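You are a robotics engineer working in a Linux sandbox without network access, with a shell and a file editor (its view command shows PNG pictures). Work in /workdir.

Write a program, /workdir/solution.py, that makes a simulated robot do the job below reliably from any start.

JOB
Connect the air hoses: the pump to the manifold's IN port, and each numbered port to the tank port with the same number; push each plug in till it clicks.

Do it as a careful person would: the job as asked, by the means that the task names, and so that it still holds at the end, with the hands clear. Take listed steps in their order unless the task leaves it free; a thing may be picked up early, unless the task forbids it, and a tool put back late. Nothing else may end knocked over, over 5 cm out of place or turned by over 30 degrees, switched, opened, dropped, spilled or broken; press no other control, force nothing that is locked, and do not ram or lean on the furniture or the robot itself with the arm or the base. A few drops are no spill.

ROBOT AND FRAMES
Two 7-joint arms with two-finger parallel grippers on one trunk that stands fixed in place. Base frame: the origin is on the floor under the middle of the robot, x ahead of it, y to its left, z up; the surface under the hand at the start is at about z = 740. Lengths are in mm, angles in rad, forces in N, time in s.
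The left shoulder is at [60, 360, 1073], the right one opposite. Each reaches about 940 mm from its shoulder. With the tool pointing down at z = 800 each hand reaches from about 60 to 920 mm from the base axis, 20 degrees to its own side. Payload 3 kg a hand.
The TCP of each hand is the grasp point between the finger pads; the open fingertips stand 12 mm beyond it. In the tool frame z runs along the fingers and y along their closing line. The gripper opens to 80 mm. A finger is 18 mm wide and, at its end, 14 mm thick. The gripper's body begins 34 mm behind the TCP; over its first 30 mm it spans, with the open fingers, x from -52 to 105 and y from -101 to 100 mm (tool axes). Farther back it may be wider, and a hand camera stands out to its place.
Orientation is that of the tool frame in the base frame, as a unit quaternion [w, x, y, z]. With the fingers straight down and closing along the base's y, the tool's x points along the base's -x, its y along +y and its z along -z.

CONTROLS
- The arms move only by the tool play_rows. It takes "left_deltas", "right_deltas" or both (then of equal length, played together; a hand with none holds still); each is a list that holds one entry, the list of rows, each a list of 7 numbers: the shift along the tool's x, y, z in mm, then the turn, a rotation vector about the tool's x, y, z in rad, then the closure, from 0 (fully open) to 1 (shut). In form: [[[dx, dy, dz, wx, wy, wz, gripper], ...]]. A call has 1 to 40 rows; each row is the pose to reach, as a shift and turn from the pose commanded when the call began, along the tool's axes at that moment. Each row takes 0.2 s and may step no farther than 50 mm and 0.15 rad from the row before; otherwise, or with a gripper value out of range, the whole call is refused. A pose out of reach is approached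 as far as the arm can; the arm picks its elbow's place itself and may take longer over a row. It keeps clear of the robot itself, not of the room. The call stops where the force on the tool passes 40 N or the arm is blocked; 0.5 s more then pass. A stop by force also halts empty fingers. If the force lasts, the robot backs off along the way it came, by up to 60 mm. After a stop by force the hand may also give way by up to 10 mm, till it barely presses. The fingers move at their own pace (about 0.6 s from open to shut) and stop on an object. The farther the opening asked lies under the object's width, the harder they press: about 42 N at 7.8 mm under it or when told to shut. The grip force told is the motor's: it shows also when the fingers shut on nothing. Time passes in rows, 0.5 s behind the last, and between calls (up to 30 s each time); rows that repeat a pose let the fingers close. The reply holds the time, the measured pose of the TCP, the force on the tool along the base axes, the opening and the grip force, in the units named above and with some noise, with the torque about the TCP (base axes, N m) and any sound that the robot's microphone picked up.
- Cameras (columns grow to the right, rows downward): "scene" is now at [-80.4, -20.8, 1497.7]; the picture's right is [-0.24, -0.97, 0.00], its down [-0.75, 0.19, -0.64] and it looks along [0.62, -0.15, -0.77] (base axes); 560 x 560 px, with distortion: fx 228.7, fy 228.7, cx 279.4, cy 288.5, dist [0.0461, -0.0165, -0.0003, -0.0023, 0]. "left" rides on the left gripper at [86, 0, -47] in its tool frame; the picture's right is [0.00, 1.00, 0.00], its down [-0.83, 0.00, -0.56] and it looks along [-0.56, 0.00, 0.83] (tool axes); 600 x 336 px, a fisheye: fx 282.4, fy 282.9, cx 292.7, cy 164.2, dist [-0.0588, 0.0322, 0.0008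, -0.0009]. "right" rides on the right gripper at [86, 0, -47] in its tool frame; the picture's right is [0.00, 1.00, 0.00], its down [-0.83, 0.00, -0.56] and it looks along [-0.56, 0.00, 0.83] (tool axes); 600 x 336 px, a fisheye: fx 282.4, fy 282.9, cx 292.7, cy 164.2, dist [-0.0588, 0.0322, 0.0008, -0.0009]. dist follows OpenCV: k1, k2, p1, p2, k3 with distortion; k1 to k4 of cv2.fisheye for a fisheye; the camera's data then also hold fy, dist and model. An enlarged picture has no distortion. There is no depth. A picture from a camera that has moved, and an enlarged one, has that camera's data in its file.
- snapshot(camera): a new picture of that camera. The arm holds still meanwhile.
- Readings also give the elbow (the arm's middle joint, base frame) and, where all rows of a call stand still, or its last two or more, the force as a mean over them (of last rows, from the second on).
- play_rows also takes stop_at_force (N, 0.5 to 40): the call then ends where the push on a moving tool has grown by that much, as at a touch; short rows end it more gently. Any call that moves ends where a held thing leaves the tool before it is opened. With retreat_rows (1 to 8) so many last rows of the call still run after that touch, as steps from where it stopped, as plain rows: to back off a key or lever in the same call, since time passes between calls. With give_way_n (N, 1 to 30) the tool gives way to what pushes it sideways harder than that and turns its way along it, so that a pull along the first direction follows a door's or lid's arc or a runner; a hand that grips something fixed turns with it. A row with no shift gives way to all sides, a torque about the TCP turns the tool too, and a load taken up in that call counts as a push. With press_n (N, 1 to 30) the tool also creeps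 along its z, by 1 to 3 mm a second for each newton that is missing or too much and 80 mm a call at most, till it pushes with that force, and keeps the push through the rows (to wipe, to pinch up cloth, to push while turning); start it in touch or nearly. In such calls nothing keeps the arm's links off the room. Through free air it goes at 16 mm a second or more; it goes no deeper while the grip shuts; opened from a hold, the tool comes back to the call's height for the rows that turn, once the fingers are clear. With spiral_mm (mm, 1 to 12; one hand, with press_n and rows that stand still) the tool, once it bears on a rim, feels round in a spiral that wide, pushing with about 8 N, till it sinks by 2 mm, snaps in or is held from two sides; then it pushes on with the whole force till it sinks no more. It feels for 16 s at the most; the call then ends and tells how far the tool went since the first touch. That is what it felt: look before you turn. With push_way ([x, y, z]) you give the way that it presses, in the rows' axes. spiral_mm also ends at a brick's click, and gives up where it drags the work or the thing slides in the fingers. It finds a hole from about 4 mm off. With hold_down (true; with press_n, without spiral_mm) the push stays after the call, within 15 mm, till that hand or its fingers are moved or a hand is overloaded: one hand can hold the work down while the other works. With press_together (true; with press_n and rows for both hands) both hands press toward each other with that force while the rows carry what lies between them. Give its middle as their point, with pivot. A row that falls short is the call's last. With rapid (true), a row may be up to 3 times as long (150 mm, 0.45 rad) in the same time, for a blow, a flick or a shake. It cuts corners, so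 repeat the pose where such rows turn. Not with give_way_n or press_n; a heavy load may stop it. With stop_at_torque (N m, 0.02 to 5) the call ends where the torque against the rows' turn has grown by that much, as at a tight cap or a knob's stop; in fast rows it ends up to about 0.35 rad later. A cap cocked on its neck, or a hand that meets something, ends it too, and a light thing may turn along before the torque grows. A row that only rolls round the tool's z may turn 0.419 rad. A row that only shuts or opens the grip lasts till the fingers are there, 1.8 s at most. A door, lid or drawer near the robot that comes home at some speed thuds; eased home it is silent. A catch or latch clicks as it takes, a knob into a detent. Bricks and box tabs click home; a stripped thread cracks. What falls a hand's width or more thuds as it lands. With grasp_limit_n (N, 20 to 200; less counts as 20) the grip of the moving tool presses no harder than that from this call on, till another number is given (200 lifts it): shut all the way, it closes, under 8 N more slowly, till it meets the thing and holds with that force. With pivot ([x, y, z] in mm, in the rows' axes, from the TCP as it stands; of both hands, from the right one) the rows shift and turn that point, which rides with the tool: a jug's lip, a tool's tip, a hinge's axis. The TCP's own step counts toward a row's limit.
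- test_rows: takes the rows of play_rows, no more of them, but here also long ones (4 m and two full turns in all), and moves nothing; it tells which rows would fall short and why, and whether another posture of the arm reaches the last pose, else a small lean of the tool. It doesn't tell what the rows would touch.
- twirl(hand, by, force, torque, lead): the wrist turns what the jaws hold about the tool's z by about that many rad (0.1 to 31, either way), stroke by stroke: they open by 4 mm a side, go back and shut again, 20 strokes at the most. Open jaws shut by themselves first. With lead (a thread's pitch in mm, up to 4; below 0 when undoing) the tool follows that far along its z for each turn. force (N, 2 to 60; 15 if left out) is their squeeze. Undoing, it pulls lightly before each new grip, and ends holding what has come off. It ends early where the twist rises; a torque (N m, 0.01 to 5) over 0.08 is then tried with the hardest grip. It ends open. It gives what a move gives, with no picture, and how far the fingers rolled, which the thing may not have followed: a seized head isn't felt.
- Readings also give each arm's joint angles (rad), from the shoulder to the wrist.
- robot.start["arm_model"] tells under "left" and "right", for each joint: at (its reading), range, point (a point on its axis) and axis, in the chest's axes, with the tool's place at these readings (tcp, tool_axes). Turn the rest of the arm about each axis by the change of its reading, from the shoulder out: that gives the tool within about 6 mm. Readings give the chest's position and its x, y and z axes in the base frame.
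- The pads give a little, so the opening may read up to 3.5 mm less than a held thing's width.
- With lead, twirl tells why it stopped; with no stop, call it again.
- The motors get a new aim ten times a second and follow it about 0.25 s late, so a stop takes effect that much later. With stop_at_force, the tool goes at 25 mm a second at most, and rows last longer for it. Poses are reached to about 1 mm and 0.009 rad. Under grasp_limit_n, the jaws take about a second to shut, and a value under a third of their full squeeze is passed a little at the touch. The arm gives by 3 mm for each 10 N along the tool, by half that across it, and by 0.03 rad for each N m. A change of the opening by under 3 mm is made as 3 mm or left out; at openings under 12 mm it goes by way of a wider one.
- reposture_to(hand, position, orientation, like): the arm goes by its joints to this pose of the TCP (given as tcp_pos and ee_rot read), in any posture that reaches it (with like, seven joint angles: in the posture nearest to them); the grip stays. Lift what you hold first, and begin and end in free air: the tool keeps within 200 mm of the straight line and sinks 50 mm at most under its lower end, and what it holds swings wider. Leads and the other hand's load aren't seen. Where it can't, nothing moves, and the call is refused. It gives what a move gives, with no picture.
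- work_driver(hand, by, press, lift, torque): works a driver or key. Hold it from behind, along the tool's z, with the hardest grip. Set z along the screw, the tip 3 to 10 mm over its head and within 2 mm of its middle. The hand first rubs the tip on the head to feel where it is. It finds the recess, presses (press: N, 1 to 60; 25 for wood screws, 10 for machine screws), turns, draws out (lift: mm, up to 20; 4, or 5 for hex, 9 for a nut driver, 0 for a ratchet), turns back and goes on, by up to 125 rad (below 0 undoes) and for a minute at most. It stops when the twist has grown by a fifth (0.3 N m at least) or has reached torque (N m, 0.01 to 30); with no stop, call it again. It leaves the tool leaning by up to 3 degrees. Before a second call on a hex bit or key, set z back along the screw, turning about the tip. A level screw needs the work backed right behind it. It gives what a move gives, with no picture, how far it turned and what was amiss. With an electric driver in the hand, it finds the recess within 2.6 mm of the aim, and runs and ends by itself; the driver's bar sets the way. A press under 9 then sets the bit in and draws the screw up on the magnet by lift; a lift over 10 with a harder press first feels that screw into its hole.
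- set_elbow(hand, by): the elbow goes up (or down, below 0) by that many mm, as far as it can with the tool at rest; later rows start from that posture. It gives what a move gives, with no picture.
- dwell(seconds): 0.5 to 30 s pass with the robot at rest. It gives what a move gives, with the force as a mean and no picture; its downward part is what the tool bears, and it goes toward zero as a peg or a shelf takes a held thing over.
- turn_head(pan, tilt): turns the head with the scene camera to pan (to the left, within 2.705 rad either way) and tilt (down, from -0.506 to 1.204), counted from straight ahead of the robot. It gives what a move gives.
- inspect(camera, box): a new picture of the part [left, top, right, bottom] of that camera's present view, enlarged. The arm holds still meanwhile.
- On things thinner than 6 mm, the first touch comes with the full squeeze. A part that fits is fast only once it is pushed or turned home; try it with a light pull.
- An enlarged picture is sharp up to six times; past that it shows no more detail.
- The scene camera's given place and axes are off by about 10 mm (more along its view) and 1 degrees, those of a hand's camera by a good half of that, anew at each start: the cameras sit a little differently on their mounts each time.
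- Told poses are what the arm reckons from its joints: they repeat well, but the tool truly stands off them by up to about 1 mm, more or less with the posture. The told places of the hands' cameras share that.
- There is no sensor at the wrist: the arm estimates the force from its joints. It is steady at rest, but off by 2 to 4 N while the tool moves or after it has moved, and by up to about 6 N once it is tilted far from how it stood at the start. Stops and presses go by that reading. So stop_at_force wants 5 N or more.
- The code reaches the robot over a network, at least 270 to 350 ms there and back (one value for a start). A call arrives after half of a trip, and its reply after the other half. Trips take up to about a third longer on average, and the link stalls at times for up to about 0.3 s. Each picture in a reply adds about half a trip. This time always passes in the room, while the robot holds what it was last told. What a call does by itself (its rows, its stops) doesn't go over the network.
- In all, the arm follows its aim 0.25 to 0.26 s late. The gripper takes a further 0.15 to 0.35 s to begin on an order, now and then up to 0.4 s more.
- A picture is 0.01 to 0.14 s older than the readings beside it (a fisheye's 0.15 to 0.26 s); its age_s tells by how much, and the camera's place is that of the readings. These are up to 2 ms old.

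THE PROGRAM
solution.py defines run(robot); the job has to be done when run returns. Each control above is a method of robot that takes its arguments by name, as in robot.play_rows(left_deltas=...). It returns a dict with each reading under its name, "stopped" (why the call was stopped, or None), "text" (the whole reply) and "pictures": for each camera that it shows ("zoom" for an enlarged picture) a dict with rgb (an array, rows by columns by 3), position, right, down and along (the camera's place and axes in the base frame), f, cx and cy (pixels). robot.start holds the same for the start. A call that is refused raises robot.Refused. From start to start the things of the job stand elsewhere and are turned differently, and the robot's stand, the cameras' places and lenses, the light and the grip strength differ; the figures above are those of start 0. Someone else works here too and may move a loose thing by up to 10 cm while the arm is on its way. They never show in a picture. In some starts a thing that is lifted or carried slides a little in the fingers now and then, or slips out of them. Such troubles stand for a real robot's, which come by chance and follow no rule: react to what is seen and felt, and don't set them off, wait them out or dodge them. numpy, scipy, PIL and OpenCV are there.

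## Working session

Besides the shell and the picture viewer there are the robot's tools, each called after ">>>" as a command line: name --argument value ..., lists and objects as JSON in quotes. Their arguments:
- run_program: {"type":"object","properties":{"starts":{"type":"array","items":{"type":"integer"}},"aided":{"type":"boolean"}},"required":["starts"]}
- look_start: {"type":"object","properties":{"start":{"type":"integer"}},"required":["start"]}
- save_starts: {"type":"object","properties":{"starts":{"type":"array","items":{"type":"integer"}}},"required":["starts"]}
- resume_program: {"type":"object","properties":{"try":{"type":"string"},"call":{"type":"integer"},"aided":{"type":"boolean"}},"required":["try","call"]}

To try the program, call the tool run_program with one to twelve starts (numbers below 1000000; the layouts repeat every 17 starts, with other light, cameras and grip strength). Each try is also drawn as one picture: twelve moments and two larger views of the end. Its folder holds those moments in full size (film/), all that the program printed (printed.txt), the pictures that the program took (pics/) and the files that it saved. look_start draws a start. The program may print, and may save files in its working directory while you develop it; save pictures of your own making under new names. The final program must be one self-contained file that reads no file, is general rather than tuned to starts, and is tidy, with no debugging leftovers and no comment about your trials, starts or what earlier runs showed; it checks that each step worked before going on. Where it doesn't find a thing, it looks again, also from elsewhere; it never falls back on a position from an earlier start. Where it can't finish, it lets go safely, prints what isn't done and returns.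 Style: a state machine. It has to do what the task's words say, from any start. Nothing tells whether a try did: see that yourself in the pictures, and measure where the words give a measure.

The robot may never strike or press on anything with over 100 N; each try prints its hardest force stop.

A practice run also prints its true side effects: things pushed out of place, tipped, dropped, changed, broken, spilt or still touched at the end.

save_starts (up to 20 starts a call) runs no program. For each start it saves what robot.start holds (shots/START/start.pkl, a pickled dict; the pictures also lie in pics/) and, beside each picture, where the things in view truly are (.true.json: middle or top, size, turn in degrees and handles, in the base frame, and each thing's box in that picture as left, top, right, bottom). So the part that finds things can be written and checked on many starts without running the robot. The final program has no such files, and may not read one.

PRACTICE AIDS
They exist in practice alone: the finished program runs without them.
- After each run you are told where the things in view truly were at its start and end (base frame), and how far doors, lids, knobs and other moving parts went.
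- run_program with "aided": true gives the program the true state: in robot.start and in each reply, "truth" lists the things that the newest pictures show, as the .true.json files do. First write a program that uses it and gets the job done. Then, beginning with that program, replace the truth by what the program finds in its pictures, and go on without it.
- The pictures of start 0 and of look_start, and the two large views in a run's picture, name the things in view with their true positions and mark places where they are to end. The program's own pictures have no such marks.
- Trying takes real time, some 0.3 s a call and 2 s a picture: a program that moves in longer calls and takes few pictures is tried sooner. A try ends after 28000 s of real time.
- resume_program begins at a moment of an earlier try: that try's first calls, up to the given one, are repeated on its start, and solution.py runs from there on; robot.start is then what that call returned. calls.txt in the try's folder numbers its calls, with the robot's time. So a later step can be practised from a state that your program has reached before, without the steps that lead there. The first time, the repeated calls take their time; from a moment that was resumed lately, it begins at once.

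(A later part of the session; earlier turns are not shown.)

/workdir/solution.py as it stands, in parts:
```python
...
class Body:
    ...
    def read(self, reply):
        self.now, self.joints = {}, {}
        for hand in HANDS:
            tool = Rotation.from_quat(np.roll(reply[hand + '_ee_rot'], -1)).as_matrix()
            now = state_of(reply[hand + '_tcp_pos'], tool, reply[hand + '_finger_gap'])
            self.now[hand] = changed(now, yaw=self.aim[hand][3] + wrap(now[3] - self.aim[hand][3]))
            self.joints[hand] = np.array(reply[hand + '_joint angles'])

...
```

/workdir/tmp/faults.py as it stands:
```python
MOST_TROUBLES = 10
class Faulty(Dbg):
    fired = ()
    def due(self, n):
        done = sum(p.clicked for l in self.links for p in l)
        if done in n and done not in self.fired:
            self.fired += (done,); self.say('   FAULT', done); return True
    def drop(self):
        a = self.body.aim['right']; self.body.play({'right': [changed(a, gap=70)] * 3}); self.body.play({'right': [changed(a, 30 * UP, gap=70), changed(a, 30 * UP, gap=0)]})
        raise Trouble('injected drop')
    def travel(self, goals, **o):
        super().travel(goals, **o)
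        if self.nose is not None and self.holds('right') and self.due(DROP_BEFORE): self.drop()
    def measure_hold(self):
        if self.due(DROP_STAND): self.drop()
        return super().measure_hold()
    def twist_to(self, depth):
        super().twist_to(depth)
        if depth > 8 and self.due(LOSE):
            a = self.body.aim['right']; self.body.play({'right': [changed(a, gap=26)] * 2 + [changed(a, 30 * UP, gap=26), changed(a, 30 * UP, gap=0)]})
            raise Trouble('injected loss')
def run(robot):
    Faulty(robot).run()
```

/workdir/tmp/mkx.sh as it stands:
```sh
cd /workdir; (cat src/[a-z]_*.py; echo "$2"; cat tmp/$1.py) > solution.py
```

```bash
cd /workdir && sed -i 's/def twist_to(self, depth):/def twist_to(self, depth, tilt):/; s/super().twist_to(depth)/super().twist_to(depth, tilt)/; s/MOST_TROUBLES = 10/MOST_TROUBLES = 25/' tmp/faults.py && bash tmp/mkx.sh faults "DROP_BEFORE=(1,6); DROP_STAND=(3,7); LOSE=(2,4)" && python3 -c "import ast;ast.parse(open('solution.py').read())" && tail -22 solution.py | head -5
```

```text
class Faulty(Dbg):
    fired = ()
    def due(self, n):
        done = sum(p.clicked for l in self.links for p in l)
        if done in n and done not in self.fired:
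```

>>> run_program --starts '[39,40,43,44,36,46]' --aided true

```text
start 39: the program ran to its end; ended at 1205 s after 651 calls; force stops 1, the hardest at 43 N; side effects: none; picture: runs/053_start39/film.png
truly, at the start (base frame, mm): green air hose middle [678.0, -127.0, 748.0]; hose plug middle [682.0, 142.0, 751.0], turned -165.0 degrees; hose plug middle [674.0, -396.0, 752.0], turned -33.0 degrees; green air hose middle [638.0, -226.0, 748.0]; hose plug middle [642.0, 43.0, 751.0], turned -165.0 degrees; hose plug middle [634.0, -496.0, 752.0], turned -33.0 degrees; green air hose middle [602.0, -126.0, 748.0]; hose plug middle [606.0, 143.0, 751.0], turned -165.0 degrees; hose plug middle [598.0, -395.0, 751.0], turned -10.0 degrees; green air hose middle [562.0, -225.0, 748.0]; hose plug middle [566.0, 44.0, 751.0], turned -157.0 degrees; hose plug middle [559.0, -495.0, 751.0], turned -10.0 degrees; green air hose middle [526.0, -125.0, 748.0]; hose plug middle [530.0, 144.0, 751.0], turned -156.0 degrees; hose plug middle [522.0, -394.0, 751.0], turned -10.0 degrees; green and red twin tank middle [776.0, 97.0, 822.0], turned -91.0 degrees
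truly, at the end (base frame, mm): green air hose middle [633.0, -64.0, 762.0]; hose plug middle [724.0, 138.0, 787.0], turned 87.0 degrees; hose plug middle [720.0, -268.0, 785.0], turned 117.0 degrees; green air hose middle [594.0, -359.0, 762.0]; hose plug middle [721.0, -225.0, 786.0], turned 78.0 degrees; hose plug middle [716.0, -494.0, 786.0], turned 102.0 degrees; green air hose middle [594.0, -64.0, 763.0]; hose plug middle [724.0, 55.0, 786.0], turned 49.0 degrees; hose plug middle [722.0, -181.0, 786.0], turned 99.0 degrees; green air hose middle [586.0, -335.0, 757.0]; hose plug middle [642.0, -120.0, 752.0], turned 160.0 degrees; hose plug middle [717.0, -411.0, 786.0], turned 101.0 degrees; green air hose middle [340.0, -217.0, 743.0]; hose plug middle [344.0, 52.0, 747.0], turned -175.0 degrees; hose plug middle [335.0, -487.0, 747.0], turned -4.0 degrees; air manifold middle [768.0, -226.0, 776.0], turned -91.0 degrees
find_devices: 9 ports are in sight, not ten
sight_port: injected drop
push: injected loss
sight_port: injected drop
push: injected loss
sight_port: injected drop
sight_port: injected drop
free_plug: stopped in row 5 (right hand): the force on the tool changed by as much as was asked; the commanded pose now lies on the row's line, as far along as the tool got
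free_plug: stopped in row 1 (right hand): the force on the tool passed its limit at 43 N (the readings are from after the stop); the commanded pose is now the measured one
free_plug: neither the plug nor its hose can be gripped
free_plug: neither the plug nor its hose can be gripped
free_plug: neither the plug nor its hose can be gripped
free_plug: neither the plug nor its hose can be gripped
free_plug: neither the plug nor its hose can be gripped
free_plug: neither the plug nor its hose can be gripped
free_plug: neither the plug nor its hose can be gripped
free_plug: neither the plug nor its hose can be gripped
free_plug: neither the plug nor its hose can be gripped
free_plug: neither the plug nor its hose can be gripped
free_plug: neither the plug nor its hose can be gripped
free_plug: neither the plug nor its hose can be gripped
free_plug: neither the plug nor its hose can be gripped
free_plug: neither the plug nor its hose can be gripped
free_plug: neither the plug nor its hose can be gripped
free_plug: neither the plug nor its hose can be gripped
free_plug: neither the plug nor its hose can be gripped
not done: the hose between the right tank and the manifold
not done: the hose between the manifold and the pump

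start 40: the program ran to its end; ended at 1382 s after 758 calls; force stops 0; side effects: none; picture: runs/053_start40/film.png
truly, at the start (base frame, mm): green air hose middle [736.0, -136.0, 748.0]; hose plug middle [737.0, 133.0, 751.0], turned -164.0 degrees; hose plug middle [736.0, -406.0, 752.0], turned -33.0 degrees; green air hose middle [698.0, -236.0, 748.0]; hose plug middle [699.0, 33.0, 751.0], turned -164.0 degrees; hose plug middle [697.0, -505.0, 752.0], turned -33.0 degrees; green air hose middle [660.0, -136.0, 748.0]; hose plug middle [661.0, 133.0, 751.0], turned -164.0 degrees; hose plug middle [660.0, -405.0, 751.0], turned -9.0 degrees; green air hose middle [622.0, -236.0, 748.0]; hose plug middle [623.0, 33.0, 751.0], turned -157.0 degrees; hose plug middle [621.0, -505.0, 751.0], turned -10.0 degrees; green air hose middle [584.0, -136.0, 748.0]; hose plug middle [585.0, 133.0, 751.0], turned -155.0 degrees; hose plug middle [584.0, -405.0, 751.0], turned -10.0 degrees; green and red twin tank middle [832.0, 89.0, 822.0], turned -90.0 degrees
truly, at the end (base frame, mm): green air hose middle [694.0, -72.0, 762.0]; hose plug middle [783.0, 131.0, 787.0], turned 87.0 degrees; hose plug middle [781.0, -276.0, 786.0], turned 104.0 degrees; green air hose middle [656.0, -371.0, 762.0]; hose plug middle [781.0, -234.0, 786.0], turned -79.0 degrees; hose plug middle [781.0, -505.0, 786.0], turned -158.0 degrees; green air hose middle [653.0, -72.0, 764.0]; hose plug middle [782.0, 48.0, 786.0], turned 45.0 degrees; hose plug middle [781.0, -190.0, 786.0], turned 104.0 degrees; green air hose middle [625.0, -363.0, 765.0]; hose plug middle [735.0, -248.0, 753.0], turned 114.0 degrees; hose plug middle [779.0, -421.0, 786.0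], turned 138.0 degrees; green air hose middle [399.0, -231.0, 743.0]; hose plug middle [400.0, 38.0, 746.0], turned 180.0 degrees; hose plug middle [398.0, -500.0, 747.0], turned -2.0 degrees; grey rubber mat middle [728.0, -186.0, 742.0], turned -90.0 degrees
sight_port: injected drop
push: injected loss
sight_port: injected drop
push: injected loss
sight_port: injected drop
sight_port: injected drop
survey: the next plug is not in sight
survey: the next plug is not in sight
survey: the next plug is not in sight
survey: the next plug is not in sight
survey: the next plug is not in sight
survey: the next plug is not in sight
survey: the next plug is not in sight
survey: the next plug is not in sight
survey: the next plug is not in sight
survey: the next plug is not in sight
survey: the next plug is not in sight
survey: the next plug is not in sight
survey: the next plug is not in sight
survey: the next plug is not in sight
survey: the next plug is not in sight
survey: the next plug is not in sight
survey: the next plug is not in sight
survey: the next plug is not in sight
survey: the next plug is not in sight
survey: the next plug is not in sight
not done: the hose between the right tank and the manifold
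not done: the hose between the manifold and the pump

start 43: the program ran to its end; ended at 1207 s after 673 calls; force stops 0; side effects: none; picture: runs/053_start43/film.png
truly, at the start (base frame, mm): green air hose middle [733.0, -138.0, 748.0]; hose plug middle [730.0, 131.0, 751.0], turned -164.0 degrees; hose plug middle [736.0, -407.0, 752.0], turned -32.0 degrees; green air hose middle [696.0, -238.0, 748.0]; hose plug middle [694.0, 31.0, 751.0], turned -163.0 degrees; hose plug middle [699.0, -508.0, 752.0], turned -32.0 degrees; green air hose middle [657.0, -139.0, 748.0]; hose plug middle [654.0, 130.0, 751.0], turned -163.0 degrees; hose plug middle [660.0, -408.0, 751.0], turned -8.0 degrees; green air hose middle [620.0, -239.0, 748.0]; hose plug middle [618.0, 30.0, 751.0], turned -156.0 degrees; hose plug middle [623.0, -508.0, 751.0], turned -9.0 degrees; green air hose middle [581.0, -140.0, 748.0]; hose plug middle [578.0, 130.0, 751.0], turned -154.0 degrees; hose plug middle [584.0, -409.0, 751.0], turned -9.0 degrees; green and red twin tank middle [826.0, 88.0, 822.0], turned -89.0 degrees
truly, at the end (base frame, mm): green air hose middle [635.0, -55.0, 765.0]; hose plug middle [773.0, 129.0, 787.0], turned 88.0 degrees; hose plug middle [675.0, -271.0, 788.0], turned 67.0 degrees; green air hose middle [624.0, -355.0, 766.0]; hose plug middle [681.0, -229.0, 787.0], turned 87.0 degrees; hose plug middle [781.0, -504.0, 786.0], turned 101.0 degrees; green air hose middle [606.0, -49.0, 762.0]; hose plug middle [774.0, 46.0, 786.0], turned 79.0 degrees; hose plug middle [688.0, -186.0, 787.0], turned 88.0 degrees; green air hose middle [610.0, -335.0, 764.0]; hose plug middle [624.0, -116.0, 752.0], turned 153.0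 degrees; hose plug middle [779.0, -421.0, 786.0], turned 119.0 degrees; green air hose middle [398.0, -242.0, 743.0]; hose plug middle [394.0, 27.0, 747.0], turned -168.0 degrees; hose plug middle [401.0, -511.0, 747.0], turned -4.0 degrees; air manifold middle [728.0, -237.0, 776.0], turned -99.0 degrees
sight_port: injected drop
line_up: the plug has tipped in the fingers
push: injected loss
sight_port: injected drop
push: injected loss
sight_port: injected drop
sight_port: injected drop
free_plug: neither the plug nor its hose can be gripped
free_plug: neither the plug nor its hose can be gripped
free_plug: neither the plug nor its hose can be gripped
free_plug: neither the plug nor its hose can be gripped
free_plug: neither the plug nor its hose can be gripped
free_plug: neither the plug nor its hose can be gripped
free_plug: neither the plug nor its hose can be gripped
free_plug: neither the plug nor its hose can be gripped
free_plug: neither the plug nor its hose can be gripped
free_plug: neither the plug nor its hose can be gripped
free_plug: neither the plug nor its hose can be gripped
free_plug: neither the plug nor its hose can be gripped
free_plug: neither the plug nor its hose can be gripped
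free_plug: neither the plug nor its hose can be gripped
free_plug: neither the plug nor its hose can be gripped
free_plug: neither the plug nor its hose can be gripped
free_plug: neither the plug nor its hose can be gripped
free_plug: neither the plug nor its hose can be gripped
free_plug: neither the plug nor its hose can be gripped
not done: the hose between the right tank and the manifold
not done: the hose between the manifold and the pump

start 44: the program did not end by itself; ended at 2230 s after 1200 calls; force stops 2, the hardest at 46 N; side effects: none; picture: runs/053_start44/film.png
truly, at the start (base frame, mm): green air hose middle [735.0, -242.0, 748.0]; hose plug middle [736.0, 28.0, 751.0], turned -164.0 degrees; hose plug middle [734.0, -511.0, 752.0], turned -33.0 degrees; green air hose middle [696.0, -341.0, 748.0]; hose plug middle [697.0, -72.0, 751.0], turned -164.0 degrees; hose plug middle [695.0, -611.0, 752.0], turned -33.0 degrees; green air hose middle [659.0, -241.0, 748.0]; hose plug middle [660.0, 28.0, 751.0], turned -164.0 degrees; hose plug middle [658.0, -511.0, 751.0], turned -9.0 degrees; green air hose middle [620.0, -341.0, 748.0]; hose plug middle [621.0, -72.0, 751.0], turned -157.0 degrees; hose plug middle [619.0, -610.0, 751.0], turned -10.0 degrees; green air hose middle [583.0, -241.0, 748.0]; hose plug middle [584.0, 28.0, 751.0], turned -155.0 degrees; hose plug middle [582.0, -510.0, 751.0], turned -10.0 degrees; green and red twin tank middle [831.0, -17.0, 822.0], turned -90.0 degrees
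truly, at the end (base frame, mm): green air hose middle [687.0, -182.0, 763.0]; hose plug middle [779.0, 21.0, 787.0], turned -80.0 degrees; hose plug middle [780.0, -382.0, 786.0], turned -105.0 degrees; green air hose middle [656.0, -460.0, 764.0]; hose plug middle [780.0, -338.0, 786.0], turned 81.0 degrees; hose plug middle [777.0, -608.0, 786.0], turned 96.0 degrees; green air hose middle [652.0, -177.0, 763.0]; hose plug middle [783.0, -62.0, 786.0], turned 81.0 degrees; hose plug middle [780.0, -295.0, 786.0], turned 100.0 degrees; green air hose middle [606.0, -401.0, 758.0]; hose plug middle [560.0, -160.0, 747.0], turned -74.0 degrees; hose plug middle [777.0, -525.0, 786.0], turned 108.0 degrees; green air hose middle [396.0, -339.0, 743.0]; hose plug middle [397.0, -70.0, 747.0], turned -176.0 degrees; hose plug middle [395.0, -608.0, 747.0], turned -3.0 degrees; grey rubber mat middle [726.0, -291.0, 742.0], turned -90.0 degrees
ight_port: the port is not where it was
free_plug: stopped in row 5 (right hand): the force on the tool changed by as much as was asked; the commanded pose now lies on the row's line, as far along as the tool got
free_plug: stopped in row 5 (right hand): the force on the tool changed by as much as was asked; the commanded pose now lies on the row's line, as far along as the tool got
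free_plug: stopped in row 1 (right hand): the force on the tool passed its limit at 40 N (the readings are from after the stop); the commanded pose is now the measured one
free_plug: the right hand has lost its hold
free_plug: stopped in row 5 (right hand): the force on the tool changed by as much as was asked; the commanded pose now lies on the row's line, as far along as the tool got
free_plug: stopped in row 5 (right hand): the force on the tool changed by as much as was asked; the commanded pose now lies on the row's line, as far along as the tool got
Traceback (most recent call last):
  File "solution.py", line 1446, in run
    Faulty(robot).run()
    ~~~~~~~~~~~~~~~~~^^
  File "solution.py", line 773, in run
    state = state()
  File "solution.py", line 1392, in g
    try: r = fn()
             ~~^^
  File "solution.py", line 1158, in pick
    plug, top = self.look_closely(self.plug)
                ~~~~~~~~~~~~~~~~~^^^^^^^^^^^
  File "solution.py", line 1145, in look_closely
    view = self.look_from(plug.centre, yaw, tilt, 0, 150, 60)
  File "solution.py", line 857, in look_from
    self.travel({'right': state})
    ~~~~~~~~~~~^^^^^^^^^^^^^^^^^^
  File "solution.py", line 1435, in travel
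    super().travel(goals, **o)
    ~~~~~~~~~~~~~~^^^^^^^^^^^^
  File "solution.py", line 800, in travel
    self.move({hand: self.way(body.aim[hand], goal) for hand, goal in goals.items()}, **options)
    ~~~~~~~~~^^^^^^^^^^^^^^^^^^^^^^^^^^^^^^^^^^^^^^^^^^^^^^^^^^^^^^^^^^^^^^^^^^^^^^^^^^^^^^^^^^^
  File "solution.py", line 787, in move
    why = self.body.play(paths, **options)
  File "solution.py", line 193, in play
    reply = self.robot.play_rows(**rows, **options)
  File "solution.py", line 1376, in g
    if self.calls > 1200: raise KeyboardInterrupt('too many calls')
                          ^^^^^^^^^^^^^^^^^^^^^^^^^^^^^^^^^^^^^^^^^
KeyboardInterrupt: too many calls

start 36: the program ran to its end; ended at 803 s after 452 calls; force stops 0; side effects: none; picture: runs/053_start36/film.png
truly, at the start (base frame, mm): green air hose middle [727.0, -130.0, 748.0]; hose plug middle [727.0, 139.0, 751.0], turned -101.0 degrees; hose plug middle [727.0, -399.0, 751.0], turned -6.0 degrees; green air hose middle [689.0, -230.0, 748.0]; hose plug middle [689.0, 39.0, 751.0], turned -95.0 degrees; hose plug middle [689.0, -499.0, 751.0], turned -5.0 degrees; green air hose middle [651.0, -130.0, 748.0]; hose plug middle [651.0, 139.0, 751.0], turned -129.0 degrees; hose plug middle [651.0, -399.0, 751.0], turned -4.0 degrees; green air hose middle [613.0, -230.0, 748.0]; hose plug middle [613.0, 39.0, 751.0], turned -30.0 degrees; hose plug middle [613.0, -499.0, 751.0], turned -5.0 degrees; green air hose middle [575.0, -130.0, 748.0]; hose plug middle [575.0, 139.0, 751.0], turned -30.0 degrees; hose plug middle [575.0, -399.0, 751.0], turned -5.0 degrees; blue and yellow twin tank middle [822.0, -455.0, 822.0], turned -90.0 degrees
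truly, at the end (base frame, mm): green air hose middle [678.0, -69.0, 764.0]; hose plug middle [767.0, 137.0, 787.0], turned -82.0 degrees; hose plug middle [767.0, -271.0, 787.0], turned 98.0 degrees; green air hose middle [625.0, -392.0, 756.0]; hose plug middle [742.0, -276.0, 759.0], turned 60.0 degrees; hose plug middle [767.0, -497.0, 787.0], turned -118.0 degrees; green air hose middle [499.0, -226.0, 743.0]; hose plug middle [501.0, 43.0, 746.0], turned -180.0 degrees; hose plug middle [498.0, -495.0, 747.0], turned -5.0 degrees; green air hose middle [444.0, -225.0, 743.0]; hose plug middle [446.0, 44.0, 746.0], turned -180.0 degrees; hose plug middle [443.0, -494.0, 747.0], turned -5.0 degrees; green air hose middle [389.0, -225.0, 743.0]; hose plug middle [391.0, 45.0, 747.0], turned -176.0 degrees; hose plug middle [388.0, -494.0, 747.0], turned -4.0 degrees; grey rubber mat middle [716.0, -180.0, 742.0], turned -90.0 degrees
sight_port: injected drop
push: injected loss
sight_port: injected drop
free_plug: the right hand has lost its hold
survey: the next plug is not in sight
survey: the next plug is not in sight
survey: the next plug is not in sight
survey: the next plug is not in sight
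survey: the next plug is not in sight
survey: the next plug is not in sight
survey: the next plug is not in sight
survey: the next plug is not in sight
survey: the next plug is not in sight
survey: the next plug is not in sight
survey: the next plug is not in sight
survey: the next plug is not in sight
survey: the next plug is not in sight
survey: the next plug is not in sight
survey: the next plug is not in sight
survey: the next plug is not in sight
survey: the next plug is not in sight
survey: the next plug is not in sight
survey: the next plug is not in sight
survey: the next plug is not in sight
survey: the next plug is not in sight
survey: the next plug is not in sight
not done: the hose between the right tank and the manifold
not done: the hose between the manifold and the left tank
not done: the hose between the right tank and the manifold
not done: the hose between the manifold and the pump

start 46: the program ran to its end; ended at 1363 s after 723 calls; force stops 0; side effects: none; picture: runs/053_start46/film.png
truly, at the start (base frame, mm): green air hose middle [677.0, -130.0, 748.0]; hose plug middle [677.0, 140.0, 751.0], turned -101.0 degrees; hose plug middle [677.0, -399.0, 751.0], turned -6.0 degrees; green air hose middle [639.0, -230.0, 748.0]; hose plug middle [639.0, 40.0, 751.0], turned -95.0 degrees; hose plug middle [639.0, -499.0, 751.0], turned -5.0 degrees; green air hose middle [601.0, -130.0, 748.0]; hose plug middle [601.0, 140.0, 751.0], turned -129.0 degrees; hose plug middle [601.0, -399.0, 751.0], turned -4.0 degrees; green air hose middle [563.0, -230.0, 748.0]; hose plug middle [563.0, 39.0, 751.0], turned -30.0 degrees; hose plug middle [563.0, -499.0, 751.0], turned -5.0 degrees; green air hose middle [525.0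, -130.0, 748.0]; hose plug middle [525.0, 139.0, 751.0], turned -30.0 degrees; hose plug middle [525.0, -399.0, 751.0], turned -5.0 degrees; blue and yellow twin tank middle [772.0, -455.0, 822.0], turned -90.0 degrees
truly, at the end (base frame, mm): green air hose middle [632.0, -66.0, 762.0]; hose plug middle [720.0, 136.0, 787.0], turned 88.0 degrees; hose plug middle [722.0, -270.0, 786.0], turned 95.0 degrees; green air hose middle [597.0, -366.0, 761.0]; hose plug middle [722.0, -227.0, 787.0], turned -80.0 degrees; hose plug middle [721.0, -497.0, 786.0], turned -129.0 degrees; green air hose middle [592.0, -68.0, 764.0]; hose plug middle [721.0, 53.0, 786.0], turned 35.0 degrees; hose plug middle [722.0, -183.0, 786.0], turned 103.0 degrees; green air hose middle [568.0, -359.0, 767.0]; hose plug middle [678.0, -241.0, 752.0], turned 116.0 degrees; hose plug middle [720.0, -414.0, 786.0], turned 147.0 degrees; green air hose middle [339.0, -228.0, 743.0]; hose plug middle [339.0, 42.0, 747.0], turned -173.0 degrees; hose plug middle [339.0, -497.0, 747.0], turned -2.0 degrees; air manifold middle [769.0, -227.0, 776.0], turned -90.0 degrees
sight_port: injected drop
push: injected loss
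sight_port: injected drop
free_plug: stopped in row 5 (right hand): the force on the tool changed by as much as was asked; the commanded pose now lies on the row's line, as far along as the tool got
survey: the next plug is not in sight
survey: the next plug is not in sight
survey: the next plug is not in sight
survey: the next plug is not in sight
survey: the next plug is not in sight
survey: the next plug is not in sight
push: injected loss
sight_port: injected drop
sight_port: injected drop
free_plug: stopped in row 5 (right hand): the force on the tool changed by as much as was asked; the commanded pose now lies on the row's line, as far along as the tool got
survey: the next plug is not in sight
survey: the next plug is not in sight
survey: the next plug is not in sight
survey: the next plug is not in sight
survey: the next plug is not in sight
survey: the next plug is not in sight
survey: the next plug is not in sight
survey: the next plug is not in sight
survey: the next plug is not in sight
survey: the next plug is not in sight
survey: the next plug is not in sight
survey: the next plug is not in sight
not done: the hose between the right tank and the manifold
not done: the hose between the manifold and the pump
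```

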